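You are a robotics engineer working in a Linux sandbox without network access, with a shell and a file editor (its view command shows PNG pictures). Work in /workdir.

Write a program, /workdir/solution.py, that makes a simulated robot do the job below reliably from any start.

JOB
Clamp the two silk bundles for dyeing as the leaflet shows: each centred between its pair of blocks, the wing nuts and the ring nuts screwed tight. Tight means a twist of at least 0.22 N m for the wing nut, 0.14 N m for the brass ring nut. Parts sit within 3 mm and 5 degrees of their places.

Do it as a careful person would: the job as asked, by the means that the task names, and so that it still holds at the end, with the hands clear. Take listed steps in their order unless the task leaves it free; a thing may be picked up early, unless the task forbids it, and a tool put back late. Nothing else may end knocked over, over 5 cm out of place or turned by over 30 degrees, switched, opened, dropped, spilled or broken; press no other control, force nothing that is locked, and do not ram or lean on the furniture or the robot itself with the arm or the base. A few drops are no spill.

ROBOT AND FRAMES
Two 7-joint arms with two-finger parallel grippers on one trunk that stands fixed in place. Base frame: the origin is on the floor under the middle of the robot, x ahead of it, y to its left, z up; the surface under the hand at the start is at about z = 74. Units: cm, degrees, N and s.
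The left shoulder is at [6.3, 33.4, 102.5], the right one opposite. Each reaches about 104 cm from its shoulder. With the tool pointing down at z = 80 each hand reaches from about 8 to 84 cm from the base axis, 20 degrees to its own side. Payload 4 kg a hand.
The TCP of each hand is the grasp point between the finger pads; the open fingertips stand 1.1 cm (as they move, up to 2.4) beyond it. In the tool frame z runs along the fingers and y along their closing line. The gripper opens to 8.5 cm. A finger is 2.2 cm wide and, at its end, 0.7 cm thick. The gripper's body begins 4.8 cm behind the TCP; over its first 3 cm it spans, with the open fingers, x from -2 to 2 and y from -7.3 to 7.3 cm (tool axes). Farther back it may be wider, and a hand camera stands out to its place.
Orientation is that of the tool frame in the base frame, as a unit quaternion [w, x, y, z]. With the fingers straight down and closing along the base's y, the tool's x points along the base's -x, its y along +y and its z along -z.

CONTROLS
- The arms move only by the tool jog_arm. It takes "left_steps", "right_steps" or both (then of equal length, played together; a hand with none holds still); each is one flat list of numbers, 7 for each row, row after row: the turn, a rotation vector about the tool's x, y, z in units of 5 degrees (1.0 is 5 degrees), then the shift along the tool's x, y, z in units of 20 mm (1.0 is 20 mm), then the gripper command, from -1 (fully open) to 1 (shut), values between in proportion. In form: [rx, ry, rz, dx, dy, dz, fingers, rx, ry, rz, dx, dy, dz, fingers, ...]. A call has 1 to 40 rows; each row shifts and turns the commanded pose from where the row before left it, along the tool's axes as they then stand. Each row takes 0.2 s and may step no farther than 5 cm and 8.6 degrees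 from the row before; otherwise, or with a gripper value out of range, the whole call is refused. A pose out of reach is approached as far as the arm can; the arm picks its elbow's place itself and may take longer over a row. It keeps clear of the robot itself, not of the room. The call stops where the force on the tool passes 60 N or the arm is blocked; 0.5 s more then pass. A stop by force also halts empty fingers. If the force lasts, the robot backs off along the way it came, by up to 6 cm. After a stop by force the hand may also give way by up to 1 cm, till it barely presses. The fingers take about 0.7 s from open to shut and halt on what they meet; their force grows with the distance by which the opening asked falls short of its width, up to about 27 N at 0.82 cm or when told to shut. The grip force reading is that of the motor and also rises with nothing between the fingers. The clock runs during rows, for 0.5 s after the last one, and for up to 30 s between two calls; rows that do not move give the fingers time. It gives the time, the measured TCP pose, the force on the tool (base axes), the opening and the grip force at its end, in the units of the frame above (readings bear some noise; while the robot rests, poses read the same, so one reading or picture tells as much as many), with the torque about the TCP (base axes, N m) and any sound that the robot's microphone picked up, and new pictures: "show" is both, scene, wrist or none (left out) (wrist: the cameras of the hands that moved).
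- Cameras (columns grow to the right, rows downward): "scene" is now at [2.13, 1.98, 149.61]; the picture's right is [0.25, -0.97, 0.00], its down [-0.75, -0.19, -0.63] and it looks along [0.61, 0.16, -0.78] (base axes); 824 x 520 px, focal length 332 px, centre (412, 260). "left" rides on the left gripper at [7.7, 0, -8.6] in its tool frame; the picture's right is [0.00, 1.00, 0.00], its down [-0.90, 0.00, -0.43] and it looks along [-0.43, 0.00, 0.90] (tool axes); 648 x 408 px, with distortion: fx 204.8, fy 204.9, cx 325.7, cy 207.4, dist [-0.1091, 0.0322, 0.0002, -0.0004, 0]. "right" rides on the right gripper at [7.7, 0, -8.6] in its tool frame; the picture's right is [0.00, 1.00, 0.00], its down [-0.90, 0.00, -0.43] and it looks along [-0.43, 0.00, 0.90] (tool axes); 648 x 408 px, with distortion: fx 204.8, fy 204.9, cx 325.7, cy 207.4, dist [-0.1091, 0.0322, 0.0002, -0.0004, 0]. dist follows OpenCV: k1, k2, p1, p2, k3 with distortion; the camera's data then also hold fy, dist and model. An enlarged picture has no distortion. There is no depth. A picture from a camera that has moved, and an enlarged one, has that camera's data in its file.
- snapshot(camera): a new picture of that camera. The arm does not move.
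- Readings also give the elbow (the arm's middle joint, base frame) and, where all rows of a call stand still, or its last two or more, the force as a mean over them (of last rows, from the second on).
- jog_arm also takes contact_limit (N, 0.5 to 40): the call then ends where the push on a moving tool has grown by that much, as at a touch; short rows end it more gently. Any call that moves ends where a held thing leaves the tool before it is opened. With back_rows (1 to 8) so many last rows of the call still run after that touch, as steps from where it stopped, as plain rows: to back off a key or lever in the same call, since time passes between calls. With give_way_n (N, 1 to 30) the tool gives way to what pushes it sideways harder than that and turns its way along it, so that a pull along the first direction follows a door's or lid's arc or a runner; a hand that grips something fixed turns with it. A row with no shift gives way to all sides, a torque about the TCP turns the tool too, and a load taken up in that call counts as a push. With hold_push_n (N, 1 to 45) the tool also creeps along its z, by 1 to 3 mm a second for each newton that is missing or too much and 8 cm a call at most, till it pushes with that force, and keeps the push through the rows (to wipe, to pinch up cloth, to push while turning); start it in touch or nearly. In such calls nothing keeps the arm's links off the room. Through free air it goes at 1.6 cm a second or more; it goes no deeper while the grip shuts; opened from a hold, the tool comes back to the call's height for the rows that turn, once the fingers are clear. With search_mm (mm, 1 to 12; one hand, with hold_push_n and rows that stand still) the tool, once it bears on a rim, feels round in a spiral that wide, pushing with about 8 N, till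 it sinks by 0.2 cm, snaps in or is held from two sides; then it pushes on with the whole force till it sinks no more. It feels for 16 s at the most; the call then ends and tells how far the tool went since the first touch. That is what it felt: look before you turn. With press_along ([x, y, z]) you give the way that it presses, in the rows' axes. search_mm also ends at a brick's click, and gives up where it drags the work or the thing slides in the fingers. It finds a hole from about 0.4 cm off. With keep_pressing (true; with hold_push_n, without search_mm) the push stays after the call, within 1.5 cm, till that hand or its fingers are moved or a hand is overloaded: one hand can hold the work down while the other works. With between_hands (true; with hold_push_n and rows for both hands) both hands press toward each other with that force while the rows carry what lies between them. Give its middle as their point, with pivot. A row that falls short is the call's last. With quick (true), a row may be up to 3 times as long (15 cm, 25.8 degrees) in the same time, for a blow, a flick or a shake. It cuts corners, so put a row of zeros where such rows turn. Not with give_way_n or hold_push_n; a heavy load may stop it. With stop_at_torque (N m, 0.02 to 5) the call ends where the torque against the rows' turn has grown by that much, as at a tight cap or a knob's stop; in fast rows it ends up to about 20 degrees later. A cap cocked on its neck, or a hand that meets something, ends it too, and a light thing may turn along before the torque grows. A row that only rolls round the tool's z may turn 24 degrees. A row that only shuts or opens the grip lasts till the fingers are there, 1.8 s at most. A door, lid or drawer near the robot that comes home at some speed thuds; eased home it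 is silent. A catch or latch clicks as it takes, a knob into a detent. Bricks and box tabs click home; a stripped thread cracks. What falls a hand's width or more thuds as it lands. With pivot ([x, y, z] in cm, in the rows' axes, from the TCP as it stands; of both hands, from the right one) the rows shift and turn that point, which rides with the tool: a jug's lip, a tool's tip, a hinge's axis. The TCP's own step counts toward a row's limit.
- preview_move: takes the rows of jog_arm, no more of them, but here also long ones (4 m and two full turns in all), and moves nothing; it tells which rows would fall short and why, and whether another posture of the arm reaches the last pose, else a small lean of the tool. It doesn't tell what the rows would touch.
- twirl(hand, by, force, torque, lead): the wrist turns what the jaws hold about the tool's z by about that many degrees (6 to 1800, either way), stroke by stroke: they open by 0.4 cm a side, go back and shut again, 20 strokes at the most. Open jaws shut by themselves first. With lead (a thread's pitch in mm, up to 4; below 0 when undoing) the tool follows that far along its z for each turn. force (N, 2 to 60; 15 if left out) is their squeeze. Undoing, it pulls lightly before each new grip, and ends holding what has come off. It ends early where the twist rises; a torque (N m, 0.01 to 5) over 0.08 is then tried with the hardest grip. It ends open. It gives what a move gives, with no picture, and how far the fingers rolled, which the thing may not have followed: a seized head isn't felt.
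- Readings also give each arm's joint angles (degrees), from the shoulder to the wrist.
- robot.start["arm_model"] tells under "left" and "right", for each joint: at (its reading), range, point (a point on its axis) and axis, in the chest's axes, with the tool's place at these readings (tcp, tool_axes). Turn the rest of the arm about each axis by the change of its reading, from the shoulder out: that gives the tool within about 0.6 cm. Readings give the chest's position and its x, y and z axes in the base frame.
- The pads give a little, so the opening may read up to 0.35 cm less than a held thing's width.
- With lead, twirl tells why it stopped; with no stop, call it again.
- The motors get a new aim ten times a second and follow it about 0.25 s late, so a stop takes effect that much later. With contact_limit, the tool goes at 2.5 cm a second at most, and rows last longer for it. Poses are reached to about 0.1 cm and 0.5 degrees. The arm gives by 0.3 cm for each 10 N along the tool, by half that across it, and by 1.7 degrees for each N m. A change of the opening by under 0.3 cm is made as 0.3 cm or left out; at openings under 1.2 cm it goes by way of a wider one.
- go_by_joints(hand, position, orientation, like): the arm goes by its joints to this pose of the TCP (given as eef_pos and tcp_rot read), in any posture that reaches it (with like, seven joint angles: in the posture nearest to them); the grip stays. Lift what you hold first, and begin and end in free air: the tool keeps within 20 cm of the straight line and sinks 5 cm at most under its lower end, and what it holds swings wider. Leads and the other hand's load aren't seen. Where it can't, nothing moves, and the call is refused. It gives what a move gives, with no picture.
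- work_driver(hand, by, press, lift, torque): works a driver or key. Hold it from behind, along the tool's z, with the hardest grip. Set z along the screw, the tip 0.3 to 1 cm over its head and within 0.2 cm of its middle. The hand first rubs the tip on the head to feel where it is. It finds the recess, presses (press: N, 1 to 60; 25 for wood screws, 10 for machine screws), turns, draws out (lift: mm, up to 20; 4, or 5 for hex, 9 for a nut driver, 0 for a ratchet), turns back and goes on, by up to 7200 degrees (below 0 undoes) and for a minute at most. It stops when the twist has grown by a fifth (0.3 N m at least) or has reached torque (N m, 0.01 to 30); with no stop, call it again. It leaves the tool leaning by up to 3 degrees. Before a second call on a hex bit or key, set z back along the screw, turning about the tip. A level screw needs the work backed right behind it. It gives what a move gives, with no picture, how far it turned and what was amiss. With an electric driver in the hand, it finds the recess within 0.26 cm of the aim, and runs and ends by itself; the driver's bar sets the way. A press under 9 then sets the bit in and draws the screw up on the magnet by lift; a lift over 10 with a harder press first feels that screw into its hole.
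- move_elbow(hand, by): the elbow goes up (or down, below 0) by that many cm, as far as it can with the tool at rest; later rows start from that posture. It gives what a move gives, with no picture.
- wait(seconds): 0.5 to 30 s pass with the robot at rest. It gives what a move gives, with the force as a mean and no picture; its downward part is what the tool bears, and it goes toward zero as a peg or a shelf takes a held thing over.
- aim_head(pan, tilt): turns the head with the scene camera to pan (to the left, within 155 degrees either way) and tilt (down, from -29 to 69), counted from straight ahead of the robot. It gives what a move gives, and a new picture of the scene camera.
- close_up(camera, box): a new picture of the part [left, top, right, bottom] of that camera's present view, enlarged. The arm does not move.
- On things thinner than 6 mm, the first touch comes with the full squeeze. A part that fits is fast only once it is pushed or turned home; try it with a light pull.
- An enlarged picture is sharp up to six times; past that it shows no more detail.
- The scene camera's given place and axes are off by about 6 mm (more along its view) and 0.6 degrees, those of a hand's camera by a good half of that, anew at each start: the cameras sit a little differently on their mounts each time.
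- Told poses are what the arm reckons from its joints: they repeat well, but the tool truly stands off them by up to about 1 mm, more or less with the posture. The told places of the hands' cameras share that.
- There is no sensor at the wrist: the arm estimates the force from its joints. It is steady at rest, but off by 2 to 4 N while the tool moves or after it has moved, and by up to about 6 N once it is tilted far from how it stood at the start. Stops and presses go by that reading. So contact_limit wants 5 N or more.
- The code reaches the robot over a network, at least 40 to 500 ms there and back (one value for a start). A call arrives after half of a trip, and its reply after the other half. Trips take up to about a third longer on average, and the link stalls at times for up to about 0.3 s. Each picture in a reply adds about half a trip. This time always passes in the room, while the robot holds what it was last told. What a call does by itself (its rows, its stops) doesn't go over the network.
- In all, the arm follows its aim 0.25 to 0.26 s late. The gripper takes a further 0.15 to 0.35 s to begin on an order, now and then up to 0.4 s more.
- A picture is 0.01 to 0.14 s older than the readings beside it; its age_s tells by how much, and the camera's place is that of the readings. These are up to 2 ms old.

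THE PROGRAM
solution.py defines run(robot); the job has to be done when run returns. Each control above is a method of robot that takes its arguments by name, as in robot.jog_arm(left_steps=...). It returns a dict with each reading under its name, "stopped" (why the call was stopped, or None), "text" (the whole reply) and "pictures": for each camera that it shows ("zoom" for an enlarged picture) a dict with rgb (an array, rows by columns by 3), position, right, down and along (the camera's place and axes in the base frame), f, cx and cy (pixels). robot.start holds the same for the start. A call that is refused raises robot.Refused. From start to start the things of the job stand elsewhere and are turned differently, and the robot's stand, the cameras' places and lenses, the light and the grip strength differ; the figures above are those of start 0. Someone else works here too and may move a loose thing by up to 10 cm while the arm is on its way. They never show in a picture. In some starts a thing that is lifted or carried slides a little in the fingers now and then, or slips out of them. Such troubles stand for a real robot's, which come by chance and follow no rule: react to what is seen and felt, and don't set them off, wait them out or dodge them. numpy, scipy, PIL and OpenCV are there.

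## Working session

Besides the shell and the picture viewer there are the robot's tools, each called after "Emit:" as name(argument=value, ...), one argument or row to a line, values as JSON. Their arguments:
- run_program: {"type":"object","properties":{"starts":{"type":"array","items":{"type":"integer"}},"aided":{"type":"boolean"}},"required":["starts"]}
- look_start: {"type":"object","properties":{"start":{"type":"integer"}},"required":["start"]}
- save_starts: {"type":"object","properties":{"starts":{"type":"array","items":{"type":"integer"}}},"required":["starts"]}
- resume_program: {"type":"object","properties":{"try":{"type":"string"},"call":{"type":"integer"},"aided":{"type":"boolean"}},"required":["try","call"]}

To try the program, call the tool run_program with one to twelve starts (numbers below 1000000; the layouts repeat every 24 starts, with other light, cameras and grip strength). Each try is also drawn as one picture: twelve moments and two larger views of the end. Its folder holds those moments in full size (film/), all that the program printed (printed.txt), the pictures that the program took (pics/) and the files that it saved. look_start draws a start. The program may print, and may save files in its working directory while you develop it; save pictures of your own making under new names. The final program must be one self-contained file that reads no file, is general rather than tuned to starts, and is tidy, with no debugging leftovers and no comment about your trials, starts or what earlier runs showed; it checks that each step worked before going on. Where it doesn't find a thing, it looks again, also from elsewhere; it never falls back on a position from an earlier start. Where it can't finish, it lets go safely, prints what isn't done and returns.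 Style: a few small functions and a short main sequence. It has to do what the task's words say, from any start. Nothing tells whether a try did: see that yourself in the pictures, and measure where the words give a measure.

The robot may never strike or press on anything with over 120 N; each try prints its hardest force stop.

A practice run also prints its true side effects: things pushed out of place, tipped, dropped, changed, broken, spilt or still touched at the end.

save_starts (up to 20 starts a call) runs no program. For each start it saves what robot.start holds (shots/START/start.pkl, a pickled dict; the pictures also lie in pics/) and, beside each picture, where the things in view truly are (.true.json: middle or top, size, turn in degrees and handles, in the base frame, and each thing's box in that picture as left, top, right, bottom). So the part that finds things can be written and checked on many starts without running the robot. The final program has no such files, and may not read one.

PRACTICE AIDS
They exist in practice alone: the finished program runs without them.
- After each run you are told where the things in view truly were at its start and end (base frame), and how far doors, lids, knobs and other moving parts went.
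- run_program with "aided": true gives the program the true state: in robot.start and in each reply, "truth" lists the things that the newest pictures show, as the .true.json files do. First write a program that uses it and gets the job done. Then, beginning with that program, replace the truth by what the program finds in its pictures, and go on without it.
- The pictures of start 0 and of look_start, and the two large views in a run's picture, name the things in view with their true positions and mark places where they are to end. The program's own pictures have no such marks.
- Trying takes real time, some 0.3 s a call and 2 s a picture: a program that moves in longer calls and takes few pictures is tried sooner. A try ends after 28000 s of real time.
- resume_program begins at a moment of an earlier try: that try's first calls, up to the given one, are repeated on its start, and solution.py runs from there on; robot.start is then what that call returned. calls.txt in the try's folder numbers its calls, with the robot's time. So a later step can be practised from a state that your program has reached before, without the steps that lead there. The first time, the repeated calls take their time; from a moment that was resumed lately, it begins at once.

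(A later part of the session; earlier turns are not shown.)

Emit:
run_program(
  starts=[100,113],
)

```text
start 100: the program ran to its end; ended at 352 s after 251 calls; force stops 0; side effects: none; picture: runs/014_start100/film.png
truly, at the start (base frame, cm): clamp base middle [64.5, 6.5, 82.7], turned -90.0 degrees; red round block middle [77.5, -11.0, 75.4], turned 90.0 degrees; red round block middle [69.7, -19.3, 75.4], turned -148.0 degrees; cream silk bundle middle [57.5, 24.0, 75.8], turned 93.0 degrees; clamp bar middle [77.5, 29.0, 75.5], turned 90.0 degrees; yellow square block middle [77.5, -21.0, 75.4], turned 90.0 degrees; yellow square block middle [68.0, -11.0, 75.4], turned 90.0 degrees; pink silk bundle middle [57.5, 35.2, 75.8], turned 88.0 degrees; clamp bar middle [68.0, 29.0, 75.5], turned 90.0 degrees; steel washer middle [77.5, 10.5, 75.8], turned 90.0 degrees; steel washer middle [77.5, 2.5, 75.8], turned 90.0 degrees; wing nut middle [62.1, -11.9, 75.8], turned 137.0 degrees; brass ring nut middle [61.9, -19.6, 77.0], turned -164.0 degrees; wing nut middle [55.5, -10.5, 75.8], turned 90.0 degrees; brass ring nut middle [55.5, -20.5, 77.0], turned 90.0 degrees; blue work board middle [67.0, 6.5, 74.8], turned -90.0 degrees
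truly, at the end (base frame, cm): clamp base middle [64.5, 6.5, 82.7], turned -90.0 degrees; red round block middle [64.6, 6.7, 77.2], turned 120.0 degrees; red round block middle [69.7, -19.3, 75.4], turned -148.0 degrees; cream silk bundle middle [64.6, 6.2, 78.6], turned 90.0 degrees; clamp bar middle [77.5, 29.0, 75.5], turned 90.0 degrees; yellow square block middle [77.5, -21.0, 75.4], turned 90.0 degrees; yellow square block middle [68.0, -11.0, 75.4], turned 90.0 degrees; pink silk bundle middle [57.5, 35.2, 75.8], turned 88.0 degrees; clamp bar middle [68.0, 29.0, 75.5], turned 90.0 degrees; steel washer middle [77.5, 10.5, 75.8], turned 90.0 degrees; steel washer middle [77.5, 2.5, 75.8], turned 90.0 degrees; wing nut middle [62.1, -11.9, 75.8], turned 137.0 degrees; brass ring nut middle [61.9, -19.6, 77.0], turned -164.0 degrees; wing nut middle [55.5, -10.5, 75.8], turned 90.0 degrees; brass ring nut middle [55.5, -20.5, 77.0], turned 90.0 degrees; blue tie-dyed t-shirt middle [67.2, -50.4, 77.2], its own corners (two of the hem, then the upper outer ends) [[75.1, -49.9, 74.1], [67.9, -50.8, 74.1], [62.3, -40.6, 74.1], [72.7, -58.1, 74.1]], the middle of its top edge [58.8, -48.2, 74.5], 20% lying open
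Trouble: the cream bundle lies off its place
[262s c180] take cream bundle left at [64.61  6.49 77.75] grasp [-2.5  0.   2.6] lean 0 roll -63>-63  real 273
[270s c184]   fit41 bundle s=0.46 at [64.59  6.31 77.97] y89.5 t1.7 d -0.02 -0.18 0.22 r -3.0 -0.4 -0.3
[270s c184] measure -> in base -0.43 -0.14 3.11 r -0.2 1.5 -0.6
[284s c197] take -> True w 5.36
[286s c200]   fit42 bundle s=0.43 at [64.44  7.37 91.98] y90.8 t0.5 d -0.57 0.01 0.77 r -0.1 0.2 -0.6
[286s c201]   fit43 base s=0.61 at [64.44  6.71 74.81] y90.0 t0.1 d -0.02 -0.02 -0.06 r -0.1 -0.0 -0.0
[286s c201] measure -> base
[294s c204]   fit44 bundle s=0.42 at [64.48  6.76 79.51] y90.0 t2.0 d -0.02 -0.01 0.14 r -0.2 -2.0 -0.1
[294s c205]   fit45 base s=0.55 at [64.47  6.73 74.78] y90.0 t0.1 d 0.03 0.02 -0.02 r -0.1 0.0 0.0
[294s c205] measure -> base
[302s c214]   fit46 base s=0.54 at [64.46  6.69 74.89] y90.1 t0.2 d -0.01 -0.04 0.11 r -0.2 -0.0 0.0
[302s c214] measure -> base
[302s c215]   fit47 bundle s=0.34 at [64.54  6.51 77.59] y89.5 t0.2 d 0.07 -0.23 0.01 r 0.3 -0.0 -0.5
[302s c215] measure -> in base -0.20 -0.07 2.70 r -0.0 -0.5 -0.6
Trouble: the cream bundle lies off its place
[306s c217] take cream bundle left at [64.54  6.51 77.59] grasp [-2.5  0.   2.6] lean 0 roll -64>-63  real 329
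[314s c221]   fit48 bundle s=0.43 at [64.45  6.24 78.01] y89.5 t0.5 d -0.08 -0.27 0.42 r -0.7 0.4 -0.0
[314s c221] measure -> in base -0.47 0.01 3.12 r 0.3 0.2 -0.6
[324s c230] take -> True w 5.32
[327s c233]   fit49 bundle s=0.42 at [64.51  7.12 92.25] y90.2 t2.3 d -0.39 -0.06 0.71 r 0.2 -2.4 -0.1
[327s c234]   fit50 base s=0.60 at [64.49  6.7  74.82] y90.0 t0.2 d 0.02 0.01 -0.08 r -0.2 -0.0 -0.0
[327s c234] measure -> base
[334s c237]   fit51 bundle s=0.42 at [64.36  6.7  79.25] y90.3 t1.1 d -0.13 0.06 0.21 r -0.2 0.8 -0.2
[334s c238]   fit52 base s=0.51 at [64.48  6.67 74.76] y90.1 t0.2 d -0.01 -0.03 -0.06 r -0.2 -0.0 0.1
[334s c238] measure -> base
[342s c246]   fit53 base s=0.56 at [64.47  6.68 74.88] y90.1 t0.3 d -0.01 0.01 0.12 r -0.3 -0.1 -0.0
[342s c246] measure -> base
[342s c247]   fit54 bundle s=0.35 at [64.62  6.46 77.57] y89.9 t0.4 d 0.15 -0.22 0.01 r 0.5 -0.2 -0.2
[342s c247] measure -> in base -0.24 -0.16 2.69 r -0.2 -0.6 -0.2
Trouble: the cream bundle lies off its place
Not done: stacking blocks, bundles, bars and washers; putting on the first wing nut; fitting the second wing nut; tightening the first wing nut; fitting the first ring nut; fitting the second ring nut
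[352s c251] END real 378

start 113: the program ran to its end; ended at 477 s after 245 calls; force stops 0; side effects: none; picture: runs/014_start113/film.png
truly, at the start (base frame, cm): clamp base middle [64.0, -0.5, 82.7], turned 129.0 degrees; red round block middle [77.5, -16.0, 75.4], turned 90.0 degrees; red round block middle [68.0, -26.0, 75.4], turned 90.0 degrees; cream silk bundle middle [57.5, 19.0, 75.8], turned 93.0 degrees; clamp bar middle [77.5, 24.0, 75.5], turned 90.0 degrees; yellow square block middle [76.5, -27.7, 75.4], turned 66.0 degrees; yellow square block middle [69.5, -17.8, 75.4], turned 163.0 degrees; pink silk bundle middle [57.5, 30.2, 75.8], turned 88.0 degrees; clamp bar middle [68.0, 24.0, 75.5], turned 90.0 degrees; steel washer middle [77.5, 5.5, 75.8], turned 90.0 degrees; steel washer middle [77.5, -2.5, 75.8], turned 90.0 degrees; wing nut middle [61.0, -15.5, 75.8], turned 90.0 degrees; brass ring nut middle [61.0, -25.5, 77.0], turned 90.0 degrees; wing nut middle [55.5, -15.5, 75.8], turned 90.0 degrees; brass ring nut middle [55.5, -25.5, 77.0], turned 90.0 degrees; blue work board middle [67.0, 1.5, 74.8], turned -90.0 degrees
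truly, at the end (base frame, cm): clamp base middle [64.0, -0.5, 82.7], turned 129.0 degrees; red round block middle [77.5, -16.0, 75.4], turned 90.0 degrees; red round block middle [64.0, -0.4, 77.2], turned 113.0 degrees; cream silk bundle middle [55.8, 16.8, 75.8], turned 46.0 degrees; clamp bar middle [77.5, 24.0, 75.5], turned 90.0 degrees; yellow square block middle [76.5, -27.7, 75.4], turned 66.0 degrees; yellow square block middle [69.5, -17.8, 75.4], turned 163.0 degrees; pink silk bundle middle [57.5, 30.2, 75.8], turned 88.0 degrees; clamp bar middle [68.0, 24.0, 75.5], turned 90.0 degrees; steel washer middle [77.5, 5.5, 75.8], turned 90.0 degrees; steel washer middle [77.5, -2.5, 75.8], turned 90.0 degrees; wing nut middle [61.0, -15.5, 75.8], turned 90.0 degrees; brass ring nut middle [61.0, -25.5, 77.0], turned 90.0 degrees; wing nut middle [55.5, -15.5, 75.8], turned 90.0 degrees; brass ring nut middle [55.5, -25.5, 77.0], turned 90.0 degrees; blue tie-dyed t-shirt middle [67.2, -55.4, 77.2], its own corners (two of the hem, then the upper outer ends) [[75.1, -54.9, 74.1], [67.9, -55.8, 74.1], [62.3, -45.6, 74.1], [72.7, -63.1, 74.1]], the middle of its top edge [58.8, -53.2, 74.5], 20% lying open
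roll -4>-78  real 380
[368s c186]   fit37 bundle s=0.65 at [ 68.76 -28.39  75.2 ] y-0.5 t1.6 d 0.77 0.14 0.41 r -0.0 -1.6 -0.4
[368s c186] measure -> in base -24.63 13.83 0.46 r -2.1 -0.6 -129.6
[368s c186] take -> False w 6.76
[368s c186] take cream bundle right at [ 68.76 -28.39  75.2 ] grasp [2.5 0.  2.6] lean 0 roll -5>-78  real 386
[376s c190]   fit38 bundle s=0.66 at [ 68.77 -28.39  75.22] y-0.4 t1.8 d 0.01 -0.00 0.02 r -0.1 -1.8 0.1
[376s c190] measure -> in base -24.64 13.82 0.48 r -2.4 -0.6 -129.5
[387s c198] take -> True w 5.25
[392s c201]   fit39 bundle s=0.45 at [63.57 -0.26 92.53] y-50.4 t3.6 d -0.41 0.13 0.57 r -0.9 -3.0 -0.7
[392s c202]   fit40 base s=0.61 at [63.91 -0.55 74.84] y129.2 t0.2 d -0.03 0.01 -0.05 r -0.1 -0.0 0.1
[392s c202] measure -> base
[400s c205]   fit41 bundle s=0.36 at [63.81 -0.22 79.01] y-51.7 t2.2 d -0.36 -0.11 0.55 r 1.3 1.6 0.8
[400s c206]   fit42 base s=0.53 at [63.93 -0.56 74.89] y129.2 t0.4 d 0.02 -0.01 0.06 r -0.4 -0.2 -0.0
[400s c206] measure -> base
[409s c213]   fit43 base s=0.59 at [63.9  -0.51 74.86] y129.1 t0.3 d -0.04 0.05 -0.03 r -0.3 -0.1 -0.0
[409s c213] measure -> base
[409s c214]   fit44 bundle s=0.35 at [64.25 -1.01 77.69] y-50.8 t1.2 d 0.33 -0.47 0.00 r -0.2 -0.9 0.1
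[409s c214] measure -> in base -0.63 0.05 2.83 r -1.3 -1.0 -179.9
Trouble: the cream bundle lies off its place
[414s c216] take cream bundle right at [64.25 -1.01 77.69] grasp [2.36 0.   2.84] lean 18 roll -87>105  real 443
[424s c220]   fit45 bundle s=0.41 at [64.35 -1.1  78.06] y-50.3 t3.9 d 0.09 -0.08 0.37 r -3.1 -0.4 0.4
[424s c220] measure -> in base -0.76 0.03 3.20 r -5.4 1.7 -179.4
[437s c229] take -> True w 5.28
[446s c232]   fit46 bundle s=0.39 at [64.   -0.69 91.74] y128.1 t5.0 d -0.53 0.09 0.74 r 1.4 4.6 1.5
[446s c233]   fit47 base s=0.60 at [63.96 -0.53 74.84] y129.2 t0.3 d 0.07 -0.03 -0.02 r 0.3 0.1 0.1
[446s c233] measure -> base
[454s c236]   fit48 bundle s=0.28 at [63.93 -0.55 79.38] y130.2 t4.4 d -0.08 -0.10 0.44 r 0.2 -4.4 -0.8
[454s c236]   fit49 bundle s=0.30 at [63.99 -0.6  79.31] y129.8 t7.6 d -0.12 -0.08 0.69 r -0.0 -7.6 -0.6
Trouble: the cream bundle cannot be made out between the fingers
[462s c239]   fit50 bundle s=0.54 at [55.3  16.34 78.71] y45.4 t5.7 d -0.16 -0.07 0.80 r 0.1 -5.6 -0.6
Not done: stacking blocks, bundles, bars and washers; putting on the first wing nut; fitting the second wing nut; tightening the first wing nut; fitting the first ring nut; fitting the second ring nut
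[477s c245] END real 513
```

```bash
cd /workdir; ls; ls dev runs; wc -l dev/p*.py dev/debug.py; cat dev/build.sh; cat dev/p1_geometry.py dev/p2_vision.py
```

```text
__pycache__
dev
pics
runs
shots
solution.py
start0
dev:
build.sh
debug.py
e1.py
e2.py
e3.py
e4.py
e5.py
e6.py
e7.py
e8.py
e9.py
lib0.py
m1.py
mont.py
p1_geometry.py
p2_vision.py
p3_search.py
p4_arm.py
p5_bench.py
p6_plan.py
p7_carry.py
p8_nuts.py
p9_job.py
t1.py
t2.py
t3.py
t4.py
t5.py
t6.py
t7.py

runs:
001_start0
004_start0
005_start2
006_start2
007_start2
008_start2
009_start2
010_start2
011_start2
012_start12
012_start17
012_start5
012_start7
013_start2
014_start100
014_start113
  229 dev/p1_geometry.py
  165 dev/p2_vision.py
   72 dev/p3_search.py
  176 dev/p4_arm.py
  150 dev/p5_bench.py
   93 dev/p6_plan.py
  122 dev/p7_carry.py
  149 dev/p8_nuts.py
  103 dev/p9_job.py
   53 dev/debug.py
 1312 total
#!/bin/sh
# ./dev/build.sh [extra dev files...]  -> solution.py
cd /workdir && cat dev/p[1-9]_*.py "$@" > solution.py && python3 -m py_compile solution.py && wc -l solution.py
"""Builds the silk dyeing clamp of the leaflet with two arms.

The head camera finds the parts; the hand cameras, calibrated on their own fingers, measure each
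part before it is gripped, while it is held and after it is laid down. Lengths are in cm, angles in
degrees and poses are 4 x 4 matrices. A part's frame is at the middle of its underside, x lengthwise.
"""
import contextlib
import itertools
from dataclasses import dataclass
from functools import cached_property, lru_cache

import cv2
import numpy as np
from numpy.linalg import inv, norm
from scipy.ndimage import maximum_filter
from scipy.spatial.transform import Rotation


# ---------------------------------------------------------------- geometry

def shift(x=0.0, y=0.0, z=0.0):
    pose = np.eye(4)
    pose[:3, 3] = x, y, z
    return pose


def turn(x=0.0, y=0.0, z=0.0):
    pose = np.eye(4)
    pose[:3, :3] = Rotation.from_rotvec([x, y, z], degrees=True).as_matrix()
    return pose


def apply(pose, points):
    return np.asarray(points, float) @ pose[:3, :3].T + pose[:3, 3]


def unit(vectors):
    return vectors / (norm(vectors, axis=-1, keepdims=True) + 1e-12)


def wrap(angle, period=360):
    return (angle + period / 2) % period - period / 2


def bearing(vector):
    return np.degrees(np.arctan2(vector[1], vector[0]))


def heading(pose):
    return bearing(pose[:3, 0])


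def tilt(pose):
    return np.degrees(np.arccos(np.clip(pose[2, 2], -1, 1)))


def levelled(pose):
    return shift(*pose[:3, 3]) @ turn(z=heading(pose))


def gap(one, other):
    return norm(one[:3, 3] - other[:3, 3])


def rotation_of(pose):
    return Rotation.from_matrix(pose[:3, :3]).as_rotvec(degrees=True)


def pointing_down(position, yaw, lean=0.0):
    """Tool pose with the camera's side toward yaw; lean swings the fingertips to that side."""
    return shift(*position) @ turn(z=yaw) @ turn(x=180) @ turn(y=lean)


# ---------------------------------------------------------------- shapes of the parts

class Shape:
    """A surface made of lofts, each a stack of closed rings of points, and its edges."""

    def __init__(self, *lofts, marks=()):
        edges, triangles = [], []
        for rings in lofts:
            after = np.roll(rings, -1, axis=1)
            normals = unit(np.cross(after[1:] - rings[:-1], rings[1:] - after[:-1]))
            padded = np.concatenate([normals[:1], normals, normals[-1:]])
            edges.append(np.stack([rings, after, padded[:-1], padded[1:]], 2).reshape(-1, 4, 3))
            edges.append(np.stack([rings[:-1], rings[1:], normals, np.roll(normals, 1, 1)], 2).reshape(-1, 4, 3))
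            for corner in after[:-1], rings[1:]:
                triangles.append(np.stack([rings[:-1], corner, after[1:]], 2).reshape(-1, 3, 3))
        for ring in marks:
            edges.append(np.stack([ring, np.roll(ring, -1, 0), 0 * ring + [0, 0, 1], 0 * ring], 1))
        edges = np.concatenate(edges)
        self.edges = edges[norm(edges[:, 1] - edges[:, 0], axis=1) > 1e-6]
        self.sharp = (self.edges[:, 2] * self.edges[:, 3]).sum(1) < 0.8
        self.triangles = np.concatenate(triangles)
        self.corners = self.edges[:, 0]
        self.height, self.radius = self.corners[:, 2].max(), norm(self.corners[:, :2], axis=1).max()

    def outline(self, eye, spacing):
        """Points and directions along the creases and silhouettes that face an eye."""
        facing = ((eye - self.edges[:, :1]) * self.edges[:, 2:]).sum(2) > 0
        return sample_edges(self.edges[(facing[:, 0] != facing[:, 1]) | (self.sharp & facing.any(1))], spacing)


def sample_edges(edges, spacing):
    spans = edges[:, 1] - edges[:, 0]
    ends = np.cumsum(norm(spans, axis=1))
    along = np.arange(spacing / 2, ends[-1], spacing)
    index = np.searchsorted(ends, along)
    directions = unit(spans[index])
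    return edges[index, 1] - directions * (ends[index] - along)[:, None], directions


def hidden(eye, points, triangles):
    """Which points lie behind one of the triangles as seen from the eye."""
    rays, (a, b, c) = points - eye, (triangles - eye).transpose(1, 0, 2)
    volume = (a * np.cross(b, c)).sum(1)
    weights = [rays @ (np.cross(p, q) * np.sign(volume)[:, None]).T for p, q in ((a, b), (b, c), (c, a))]
    beyond = sum(weights) * (1 - 0.15 / norm(rays, axis=1))[:, None] > np.abs(volume) + 1e-6
    return (beyond & (weights[0] > 0) & (weights[1] > 0) & (weights[2] > 0)).any(1)


def lathe(*profile, sides=24):
    angles = np.arange(sides) * 2 * np.pi / sides
    return np.array([np.c_[r * np.cos(angles), r * np.sin(angles), np.full(sides, z)] for r, z in profile])


def prism(polygon, low, high):
    polygon = np.array(polygon, float)
    middle = 0 * polygon + polygon.mean(0)
    layers = (middle, low), (polygon, low), (polygon, high), (middle, high)
    return np.array([np.c_[ring, np.full(len(ring), z)] for ring, z in layers])


def slab(length, width, height):
    return prism(np.array([(-1, -1), (1, -1), (1, 1), (-1, 1)]) * [length / 2, width / 2], 0, height)


def circle(radius, z, x=0.0):
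    return lathe((radius, z))[0] + [x, 0, 0]


def disc(radius, height, sides=24):
    return lathe((0, 0), (radius, 0), (radius, height), (0, height), sides=sides)


def fingertip(opening):
    """How far the fingertips stand beyond the TCP."""
    return np.sqrt(5.715 ** 2 - (opening / 2 - 0.6) ** 2) - 3.315


def finger_pads(opening):
    """Both pads in the tool's frame, each a layer of rubber on a plate with round corners."""
    arc = [(0.6 + 0.5 * np.sin(a), 0.5 - 0.5 * np.cos(a)) for a in np.linspace(0, np.pi / 2, 6)]
    outline = arc + [(1.1, 3.75), (-1.1, 3.75)] + [(-x, y) for x, y in arc[::-1]]
    pad = shift(y=opening / 2 + 0.025, z=fingertip(opening)) @ turn(x=-90)
    return Shape(*[apply(turn(z=side) @ pad, prism(outline, *layer))
                   for side in (0, 180) for layer in ((0, 0.15), (0.15, 0.66))])


@dataclass(eq=False)
class Kind:
    name: str
    shape: Shape
    tint: complex            # saturation and hue, as length and angle
    clarity: float           # share of its edges that a picture usually shows
    period: int              # turn after which it looks the same; 0 for round things
    grips: tuple = ()        # the first is the proper one

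    @property
    def spins(self):
        return [turn(z=angle) for angle in range(0, 360, self.period or 15)]


@dataclass(eq=False)
class Grip:
    width: float             # between the fingers
    tips: float              # height of the fingertips over the part's underside
    offsets: tuple = (0,)    # places along the part where it may be taken
    leans: tuple = (0, 5, -5, 10, -10, 14, 18, -18, 24, 32)
    yaw: float = 0.0         # 0 closes across the part, 90 along it


@dataclass(eq=False)
class Part:
    kind: Kind
    pose: np.ndarray

    @property
    def corners(self):
        return apply(self.pose, self.kind.shape.corners)

    @property
    def triangles(self):
        return apply(self.pose, self.kind.shape.triangles)


MAT, MAT_THICKNESS, RAIL = np.array([16.0, 34.0]), 0.87, 0.8    # half depth and width; the washers lie on rails
ROD_X, ROD_TOP, PLATE, PITCH = 7.6, 15.6, 1.8, 0.125
ROD = lathe((0.4, PLATE), (0.4, ROD_TOP - 0.1), (0.3, ROD_TOP), (0, ROD_TOP), sides=16)
WING = apply(turn(x=90), prism([(0.7, 0.15), (1.1, 0.15), (2.0, 1.3), (1.9, 1.8), (1.73, 1.9), (1.27, 1.9),
                                (1.07, 1.73), (0.7, 1.05)], -0.19, 0.19))
COLLAR = lathe((0, 0), (0.95, 0), (0.95, 1.09), (0.55, 1.38), (0, 1.38))
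EYE = apply(shift(z=2.55) @ turn(x=90),
            lathe(*[(1.19 + 0.355 * np.cos(a), 0.355 * np.sin(a)) for a in np.linspace(0.3, 0.3 + 2 * np.pi, 13)]))
BUNDLE = Shape(slab(7.8, 5.55, 1.8))

BASE = Kind("clamp base", Shape(slab(20, 10, PLATE), ROD + [ROD_X, 0, 0], ROD - [ROD_X, 0, 0],
                                marks=[circle(2.68, PLATE), circle(2.88, PLATE)]), 0.03 + 0.03j, 0.45, 180)
RED = Kind("red block", Shape(disc(2.6, 1.0, 48)), 0.77 + 0.07j, 0.6, 0, (Grip(5.2, 0.25),))
YELLOW = Kind("yellow block", Shape(slab(4.6, 4.6, 1.0)), 0.56 + 0.57j, 0.6, 90, (Grip(4.6, 0.25),))
CREAM = Kind("cream bundle", BUNDLE, 0.16 + 0.15j, 0.55, 180,
             (Grip(5.4, 0.6, (0, 1, -1, 1.8, 2.5)), Grip(7.6, 0.6, yaw=90)))
PINK = Kind("pink bundle", BUNDLE, 0.3 + 0.01j, 0.52, 180, CREAM.grips)
BAR = Kind("clamp bar", Shape(slab(19, 5, 1.2), marks=[circle(0.5, 1.2, x) for x in (-ROD_X, ROD_X)]),
           0.34 + 0.23j, 0.55, 180, (Grip(5.0, 0.25, (0, 1, -1, 2, -2)),))
WASHER = Kind("washer", Shape(disc(1.2, 0.3), marks=[circle(0.43, 0.3)]), 0j, 0.33, 0,
              (Grip(2.4, -0.35), Grip(2.4, 0.03, leans=(0,))))
WING_NUT = Kind("wing nut", Shape(disc(0.8, 1.0), WING, apply(turn(z=180), WING), marks=[circle(0.43, 1.0)]),
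                0j, 0.26, 180, (Grip(1.6, 0.3), Grip(4.0, 0.5, yaw=90)))
RING_NUT = Kind("ring nut", Shape(COLLAR, EYE), 0.55 + 0.5j, 0.47, 180, (Grip(0.7, 1.8), Grip(3.1, 1.8, yaw=90)))
WASHER_RAIL = Kind("rail", Shape(slab(5.4, 0.6, RAIL)), 0j, 0.0, 180)
NUTS = WING_NUT, RING_NUT

# The leaflet's order, with each part's place on the base.
LEAFLET = [(kind, shift(z=z)) for kind, z in ((RED, 1.8), (CREAM, 2.8), (RED, 4.6), (BAR, 5.6),
                                              (YELLOW, 6.8), (PINK, 7.8), (YELLOW, 9.55), (BAR, 10.55))]
LEAFLET += [(kind, shift(x, 0, z)) for kind, z in ((WASHER, 11.73), (WING_NUT, 12.0), (RING_NUT, 14.73))
            for x in (-ROD_X, ROD_X)]
LET_GO = {WASHER: 0.5, WING_NUT: 0.75, RING_NUT: 0.7}    # height over its place at which a part is first let go


# ---------------------------------------------------------------- fitting shapes to pictures

def camera_pose(picture):
    pose = shift(*picture["position"])
    pose[:3, :3] = Rotation.from_matrix(np.c_[picture["right"], picture["down"], picture["along"]]).as_matrix()
    return pose


def gradients(rgb):
    smooth = cv2.GaussianBlur(np.sqrt(rgb.astype(np.float32) + 10) * 22, (0, 0), 1.0)
    return cv2.Sobel(smooth, -1, 1, 0) / 8, cv2.Sobel(smooth, -1, 0, 1) / 8


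def edge_directions(gx, gy):
    """Per pixel, the edge normal at twice its angle; its length is near 1 on any clear edge."""
    xx, yy, xy = (gx * gx).mean(2), (gy * gy).mean(2), (gx * gy).mean(2)
    return np.dstack([xx - yy, 2 * xy]) / (cv2.dilate(xx + yy, np.ones((5, 5))) + 9)[..., None]


def doubled(normals):
    return np.stack([normals[:, 0] ** 2 - normals[:, 1] ** 2, 2 * normals[:, 0] * normals[:, 1]], 1)


def lookup(image, pixels):
    return cv2.remap(image, pixels.astype(np.float32), None, cv2.INTER_LINEAR)


class View:
    """A picture without distortion and the pose of its camera."""

    def __init__(self, picture, correction=np.eye(4)):
        self.rgb, self.f, self.centre = picture["rgb"], picture["f"], np.array([picture["cx"], picture["cy"]]) - 0.5
        self.size = np.array(self.rgb.shape[1::-1])
        self.pose = camera_pose(picture) @ correction

    @cached_property
    def gradients(self):
        return gradients(self.rgb)

    @cached_property
    def directions(self):
        return edge_directions(*self.gradients)

    def project(self, points):
        local = apply(inv(self.pose), points)
        return self.f * local[..., :2] / np.maximum(local[..., 2:], 0.1) + self.centre

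    def on_plane(self, pixels, z):
        flat = (np.asarray(pixels) - self.centre) / self.f
        rays = flat @ self.pose[:3, :2].T + self.pose[:3, 2]
        return self.pose[:3, 3] + rays * (z - self.pose[2, 3]) / rays[..., 2:]

    def shows(self, points):
        pixels = self.project(points)
        return ((pixels > 4) & (pixels < self.size - 5)).all(-1)

    def normals(self, pose, points, directions):
        along = unit(self.project(apply(pose, points + 0.01 * directions)) - self.project(apply(pose, points)))
        return along[:, ::-1] * [1, -1]

    def edges_of(self, shape, pose, cover=()):
        """The shape's edge points in plain sight, in its own frame; cover lists triangles in front of it."""
        eye = apply(inv(pose), self.pose[:3, 3])
        points, directions = shape.outline(eye, 0.02)
        pixels = self.project(apply(pose, points))
        lengths = norm(self.project(apply(pose, points + 0.02 * directions)) - pixels, axis=1)
        lengths = np.cumsum(lengths * self.shows(apply(pose, points)))
        chosen = np.flatnonzero(np.diff(lengths // max(2.0, lengths[-1] / 400)))
        triangles = np.concatenate([shape.triangles] + [apply(inv(pose), t) for t in cover])
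        chosen = chosen[~hidden(eye, points[chosen], triangles)]
        return points[chosen], directions[chosen]

    def edge_offsets(self, pixels, normals, reach):
        """How far along each normal the best edge of that direction lies; NaN where there is none."""
        steps = np.arange(-reach - 1, reach + 1.1, 0.5)
        gx, gy = (lookup(g, pixels[:, None] + steps[:, None] * normals[:, None]) for g in self.gradients)
        nx, ny = normals.T[:, :, None, None]
        across, along = (np.sqrt((g ** 2).mean(2)) for g in (gx * nx + gy * ny, gx * ny - gy * nx))
        before, here, after = across[:, :-4], across[:, 2:-2], across[:, 4:]
        peaks = (here >= across[:, 1:-3]) & (here >= across[:, 3:-1]) & (here > 1.3) & (here > 2 * along[:, 2:-2])
        merit = peaks * np.sqrt(here) / (1 + (1.5 * steps[2:-2] / reach) ** 2)
        places = steps[2:-2] + np.clip((after - before) / np.maximum(4 * here - 2 * before - 2 * after, 1e-6), -.5, .5)
        return np.where(merit.any(1), places[np.arange(len(pixels)), merit.argmax(1)], np.nan)


class Fit:
    """The pose near a guess at which a shape's edges match those in the views.

    spread tells how far the guess may be off, in three shifts and three turns along the axes of
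    frame. support, up to 1, tells how much of the expected edges the views show.
    """

    def __init__(self, views, shape, guess, spread, frame=None, cover=()):
        self.views, self.shape, self.cover, self.spread = views, shape, cover, np.array(spread, float)
        self.frame = shift(*guess[:3, 3]) if frame is None else frame
        self.local = inv(self.frame) @ guess
        self.pose, self.support = guess, 0.0
        if sum(len(points) for _, points, _ in self.edges(np.zeros(6))) >= 25:
            starts = [np.zeros(6)] + [self.search(np.random.default_rng(seed)) for seed in range(3)]
            self.support, best = max((self.refine(start) for start in starts), key=lambda result: result[0])
            self.pose = self.poses(best)[0]

    def poses(self, moves):
        moves = np.atleast_2d(moves) * self.spread
        poses = np.tile(np.eye(4), (len(moves), 1, 1))
        poses[:, :3, :3], poses[:, :3, 3] = Rotation.from_rotvec(moves[:, 3:], degrees=True).as_matrix(), moves[:, :3]
        return self.frame @ poses @ self.local

    def edges(self, move):
        found = [(view, *view.edges_of(self.shape, self.poses(move)[0], self.cover)) for view in self.views]
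        return [entry for entry in found if len(entry[1])]

    def pixels(self, view, points, moves):
        poses = self.poses(moves)
        return view.project(points @ poses[:, :3, :3].transpose(0, 2, 1) + poses[:, None, :3, 3])

    def agreement(self, edges, moves, typical, least_blur):
        """For each move, how much of the edges the views show; edges of a rare direction count more."""
        total, weight = np.zeros(len(moves)), 1e-9
        for view, points, directions in edges:
            every = np.s_[::len(points) * len(moves) // 60000 + 1]
            pixels = self.pixels(view, points[every], moves)
            blur = np.clip(np.median(norm(pixels.std(0), axis=1)) / 6, least_blur, 10)
            wanted = doubled(view.normals(self.poses(typical)[0], points[every], directions[every]))
            weights = (np.maximum(wanted @ wanted.T, 0) ** 4).sum(1) ** -0.6
            found = lookup(cv2.GaussianBlur(view.directions, (0, 0), blur), pixels)
            total, weight = total + blur / least_blur * (found * wanted).sum(2) @ weights, weight + weights.sum()
        return total / weight

    def search(self, random):
        """Narrows a cloud of trial poses on ever sharper edge maps."""
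        moves = random.uniform(-1, 1, (1000, 6)) * (self.spread > 0)
        best = np.zeros(6)
        for stage in range(6):
            if stage % 2 == 0:
                edges = self.edges(best)
            elite = moves[np.argsort(-self.agreement(edges, moves, best, 1))[:25]]
            best = elite[0]
            a, b, c = elite[random.integers(0, 25, (3, 400))]
            moves = np.r_[elite, np.clip(a + 0.4 * (b - c), -1.2, 1.2)]
        return best

    def refine(self, move):
        """Pulls the edge points onto the nearest edges by robust least squares."""
        for reach in 5, 4, 3, 2, 2:
            if reach in (5, 3):
                edges = self.edges(move)
            if not edges:
                return 0.0, move
            slopes, offsets = [], []
            for view, points, directions in edges:
                normals = view.normals(self.poses(move)[0], points, directions)
                pixels = self.pixels(view, points, move + np.r_[np.zeros((1, 6)), 1e-3 * np.eye(6)])
                slopes.append(((pixels[1:] - pixels[0]) * normals).sum(2).T / 1e-3)
                offsets.append(view.edge_offsets(pixels[0], normals, reach))
            slopes, offsets = np.concatenate(slopes), np.nan_to_num(np.concatenate(offsets), nan=1e6)
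            step = np.zeros(6)
            for _ in range(4):
                weights = 1 / (1 + ((offsets - slopes @ step) * 2 / reach) ** 2) ** 2
                step = np.linalg.solve(slopes.T * weights @ slopes + 8 * np.eye(6),
                                       slopes.T * weights @ offsets - 8 * move)
            move = move + step
        return self.agreement(edges, [move], move, 0.5)[0], move
```

```bash
cd /workdir; cat dev/p3_search.py dev/p4_arm.py
```

```text
# ---------------------------------------------------------------- finding things

def tints(rgb):
    hsv = cv2.cvtColor(rgb.astype(np.float32) / 255, cv2.COLOR_RGB2HSV)
    return hsv[..., 1] * np.exp(1j * np.radians(hsv[..., 0]))


def likeness(tint, kind):
    return np.exp(-np.abs(tint - kind.tint) ** 2 / (0.25 + 0.25 * abs(kind.tint)) ** 2)


def plan_view(view, middle, radius, cell):
    """The view redrawn as from above on the level of middle, and the place of each of its pixels."""
    steps = np.arange(-int(radius / cell), int(radius / cell) + 1) * cell
    places = np.dstack(np.meshgrid(steps, steps, 0.0)) + middle
    return lookup(view.rgb, view.project(places)), places


def find_mat(view, middle):
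    """The pose of the blue mat, x pointing away from the robot; None if it is not in view."""
    image, places = plan_view(view, middle, 80, 0.3)
    blue = (tints(cv2.blur(image, (3, 3))) * np.exp(-1j * np.radians(218))).real > 0.06
    count, labels = cv2.connectedComponents(blue.astype(np.uint8))
    for label in np.argsort(-np.bincount(labels[blue], minlength=count))[:min(3, count - 1)]:
        centre, sides, angle = cv2.minAreaRect(places[labels == label][:, :2].astype(np.float32))
        if np.allclose(sorted(sides), 2 * MAT, rtol=0.15):
            return shift(*centre, middle[2]) @ turn(z=wrap(angle + 90 * (sides[0] > sides[1]), 180))


def spot(view, kind, middle, radius, count):
    """The poses on the level of middle where edges and colour are most like a part of this kind."""
    cell, lift = np.clip(kind.shape.radius / 25, 0.1, 0.25), [0, 0, min(kind.shape.height, PLATE)]
    half = int((kind.shape.radius + 2) / cell)
    image, places = plan_view(view, middle + lift, radius + half * cell, cell)
    edges = cv2.GaussianBlur(edge_directions(*gradients(image)), (0, 0), 1.3)
    poses = [turn(z=yaw) for yaw in np.arange(0, kind.period or 1, 180 * cell / kind.shape.radius)]
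    scores = []
    for pose in poses:
        points, directions = view.edges_of(kind.shape, shift(*middle) @ pose)
        start, end = (view.on_plane(view.project(apply(pose, p) + middle), places[0, 0, 2])[:, :2] - middle[:2]
                      for p in (points, points + 0.01 * directions))
        within = np.abs(start).max(1) < half * cell
        columns, rows = np.round(start[within] / cell).astype(int).T + half
        template = np.zeros((2 * half + 1, 2 * half + 1, 2), np.float32)
        np.add.at(template, (rows, columns), -doubled(unit(end - start))[within] / max(len(rows), 1))
        scores.append(cv2.matchTemplate(edges, template, cv2.TM_CCORR))
    inner = np.s_[half:-half, half:-half]
    best = np.max(scores, 0) * (0.1 + cv2.blur(likeness(tints(image), kind), (19, 19))[inner])
    peaks = np.argwhere(best == maximum_filter(best, 19))
    return [shift(*places[inner][row, column] - lift) @ poses[np.argmax([score[row, column] for score in scores])]
            for row, column in peaks[np.argsort(-best[tuple(peaks.T)])[:count]]]


def merit(view, kind, fit):
    """How well edges and colour bear out a fit; about 1 for a part in plain sight."""
    mask = np.zeros(view.rgb.shape[:2], np.uint8)
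    for triangle in np.round(view.project(apply(fit.pose, kind.shape.triangles))).astype(np.int32):
        cv2.fillConvexPoly(mask, triangle, 1)
    if not mask.any():
        return 0.0
    return fit.support / kind.clarity * np.quantile(likeness(tints(view.rgb[mask > 0][None]), kind), 0.6)


def sightings(view, kind, middle, radius):
    """Likely parts of a kind round a point, as pairs of merit and part."""
    tip, yaw = 5 if kind is BAR else 1, 12 if kind.period else 0
    spread = [0.8, 0.8, 0.1 * tip, tip, tip, yaw] if kind is not BASE else [2, 2, 2, 1, 1, 4]
    fits = [Fit([view], kind.shape, guess, spread) for guess in spot(view, kind, middle, radius, 4)]
    found = [(merit(view, kind, fit), Part(kind, fit.pose)) for fit in fits]
    return [(score, part) for score, part in found if score > 0.6]


# ---------------------------------------------------------------- the arms

MOUNT = shift(7.68, 0, -8.583) @ turn(y=-25.5) @ turn(z=90)    # the hand camera in the tool's frame
REACH, WRIST = 72.8, 31.0                                      # shoulder to wrist at most; wrist to TCP
ELBOW_UP = [0, 15, 0, 100, 0, 65, 0]
PLAY = 1.4                                                     # extra opening round a part
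HOUSING = np.array([((low, -side, -far), (high, side, -near)) for low, high, side, near, far in (
    (-2, 2, 4.4, 4.8, 7.8), (-1.4, 1.4, 6.8, 5.2, 9.3), (-3, 3, 3.6, 7.8, 14),    # palm, links, body
    (-3.8, 3.8, 2.2, 10.3, 14), (-5.4, -3, 2.4, 8.5, 12.2),                       # body and plug
    (3.8, 6.4, 1.3, 10.7, 14), (6.4, 9.8, 1.3, 8.4, 11.6),                        # stalk and camera
    (-4.5, 8, 4.5, 14, 17), (-4.5, 4.5, 4.5, 17, 26))])                           # wrist


class Trouble(Exception):
    """A step has not worked out as planned."""


def finger_boxes(inner, outer):
    """Boxes round both fingers, in the tool's frame, as they move between two openings."""
    tip = fingertip(inner)
    one = np.array([((-x, inner / 2, back), (x, outer / 2 + y, front)) for x, y, back, front in
                    ((1.1, 0.7, tip - 1, tip), (1.1, 1.4, tip - 4, tip - 1), (1.9, 1.4, -5.2, tip - 4),
                     (1.4, 3.2, -5.2, tip - 4.2))])
    return np.concatenate([one, np.sort(one * [1, -1, 1], axis=1)])


@lru_cache(maxsize=None)
def gripper_skin(inner, outer, margin):
    """Points all over the gripper, grown by a margin everywhere but beyond the fingertips."""
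    grow = np.array([[-1], [1]])
    fingers = np.minimum(finger_boxes(inner, outer) + grow * margin, [np.inf, np.inf, fingertip(inner)])
    skin = []
    for low, high in np.concatenate([fingers, HOUSING + grow * (margin + 0.2)]):
        axes = [np.linspace(a, b, int((b - a) / 0.65) + 2) for a, b in zip(low, high)]
        points = np.stack(np.meshgrid(*axes), -1).reshape(-1, 3)
        skin.append(points[(points == high).any(1) | (points == low)[:, :2].any(1)])
    return np.concatenate(skin)


def close_up(robot, camera, whole, points, margin):
    """An enlarged picture of some points and a margin round them; whole is the camera's full view."""
    pixels, border = whole.project(points), margin * whole.f / norm(points - whole.pose[:3, 3], axis=1).mean()
    low, high = np.clip([pixels.min(0) - border, pixels.max(0) + border], 0, whole.size)
    half = whole.size / 2 * np.clip(((high - low) / whole.size).max(), 0.22, 1)
    middle = np.clip((low + high) / 2, half, whole.size - half)
    box = [int(edge) for edge in np.r_[middle - half, middle + half]]
    return robot.close_up(camera=camera, box=box)["pictures"]["zoom"]


class Arm:
    """One arm with its gripper and camera. Poses are in the frame in which its pictures are given."""

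    def __init__(self, robot, side):
        self.robot, self.side, sign = robot, side, 1 if side == "left" else -1
        self.shoulder = np.array([6.3, 33.4 * sign, 102.5])
        self.rest = pointing_down((40, 5 + 41 * sign, 100), 0, 15)
        self.rolls = np.array([-120, 120]) - 15 * sign
        self.bias, self.correction = np.eye(4), np.eye(4)
        self.command, self.parked = -1.0, False
        self.held = None    # a Part, posed in the tool's frame
        self.note(robot.start)

    def note(self, reply):
        w, x, y, z = reply[self.side + "_tcp_rot"]
        self.position = shift(*reply[self.side + "_eef_pos"])
        self.rotation = turn(*Rotation.from_quat([x, y, z, w]).as_rotvec(degrees=True))
        self.width, self.twist = reply[self.side + "_gripper_width"], reply[self.side + "_moment"][2]
        return reply.get("stopped")

    @property
    def pose(self):
        return self.position @ self.bias @ self.rotation

    def span(self, tool):
        """From the shoulder to the wrist."""
        return tool[:3, 3] - WRIST * tool[:3, 2] - self.shoulder

    def roll(self, tool):
        """How far the hand is turned about the upright from the middle of its range."""
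        return wrap(bearing([tool[0, 0] - tool[1, 1], tool[1, 0] + tool[0, 1]]) - bearing(self.span(tool)))

    def within_reach(self, tool):
        span = self.span(tool)
        excess = max(0.0, norm(span[:2]) - np.sqrt(REACH ** 2 - span[2] ** 2))
        return shift(*-excess * unit(span[:2])) @ tool

    def line(self, start, goal, step):
        """Poses from start to goal, one per row, that keep the wrist within its range."""
        ends = []
        for tool in start, goal:
            yaw = bearing(self.span(tool)) + self.roll(tool)
            ends.append(np.r_[tool[:3, 3], rotation_of(tool @ turn(x=180) @ turn(z=-yaw)), yaw])
        change = ends[1] - ends[0]
        count = int(max(norm(change[:3]) / step, (norm(change[3:6]) + abs(change[6])) / 8.3)) + 1
        return [shift(*at[:3]) @ turn(*at[3:6]) @ turn(z=at[6]) @ turn(x=180)
                for at in np.linspace(*ends, count + 1)[1:]]

    def jog(self, steps, **options):
        """Makes steps, each in the tool's frame; tells why it stopped early, if it did."""
        for first in range(0, len(steps), 40):
            rows = [[*rotation_of(step) / 5, *step[:3, 3] / 2, self.command] for step in steps[first:first + 40]]
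            stopped = self.note(self.robot.jog_arm(**{self.side + "_steps": np.ravel(rows).tolist()}, **options))
            if self.held and self.width < 0.25:
                name, self.held = self.held.kind.name, None
                raise Trouble(f"the {name} has slipped out of the fingers")
            if stopped:
                return stopped

    def follow(self, poses, **options):
        self.parked = False
        return self.jog([inv(before) @ after for before, after in zip([self.pose] + poses, poses)], **options)

    def move(self, *goals, step=3.0):
        legs = zip((self.pose,) + goals, goals)
        stopped = self.follow([pose for start, goal in legs for pose in self.line(start, goal, step)])
        if stopped:
            self.jog([np.eye(4)] * 5)
            raise Trouble(f"the {self.side} arm was stopped: {stopped}")

    def settle(self, goal):
        """Moves to a pose as closely as the joints allow."""
        for gain in 1.0, 0.8, 0.7, 0.7, 0.5:
            self.move(shift(*(1 - gain) * (self.pose - goal)[:3, 3]) @ goal, step=1.5)
            if norm((self.pose - goal)[:3, 3] * [1, 1, 0.5]) < 0.045:
                return
        if gap(self.pose, goal) > 0.25:
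            raise Trouble(f"the {self.side} hand does not get to its place")

    def feel_to(self, goal, step):
        """Moves gently to a pose; False if something is in the way."""
        for _ in range(3):
            before = self.pose
            if not self.follow(self.line(before, goal, step), contact_limit=12) or gap(self.pose, goal) < 0.3:
                return True
            if gap(self.pose, before) < 0.3:
                break
        return False

    def open(self, width):
        self.command, self.held = max(-1.0, 1 - width / 4.25), None
        self.jog([np.eye(4)])

    def shut(self):
        self.command = 1.0
        self.jog([np.eye(4)])

    def go_by_joints(self, tool):
        x, y, z, w = Rotation.from_matrix(tool[:3, :3]).as_quat().tolist()
        self.note(self.robot.go_by_joints(hand=self.side, position=tool[:3, 3].tolist(),
                                          orientation=[w, x, y, z], like=ELBOW_UP))

    def look(self, points, margin):
        """A close view of some points; it also aligns the arm's readings with its pictures."""
        whole = View(self.robot.start["pictures"][self.side])
        whole.pose = self.pose @ MOUNT @ self.correction
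        picture = close_up(self.robot, self.side, whole, points, margin)
        self.bias = inv(self.position) @ camera_pose(picture) @ inv(MOUNT) @ inv(self.rotation)
        return View(picture, self.correction)

    def calibrate(self):
        """Finds how the camera truly sits from where it sees the finger pads; tells whether it saw them."""
        self.open(6.0)
        pads = finger_pads(self.width)
        view = self.look(apply(self.pose, pads.corners), 1.3)
        fit = Fit([view], pads, self.pose, [0.9, 0.9, 1.2, 0.5, 0.5, 0.6], view.pose)
        if fit.support > 0.4:
            self.correction = self.correction @ inv(view.pose) @ self.pose @ inv(fit.pose) @ view.pose
        return fit.support > 0.4

    def cover(self):
        """Triangles of the fingers and the palm, which hide things from the hand's camera."""
        boxes = np.concatenate([finger_boxes(self.width, self.width), HOUSING[:2]])
        lofts = [slab(*(high - low)) + [*(low + high)[:2] / 2, low[2]] for low, high in boxes]
        return apply(self.pose, Shape(*lofts).triangles)
```

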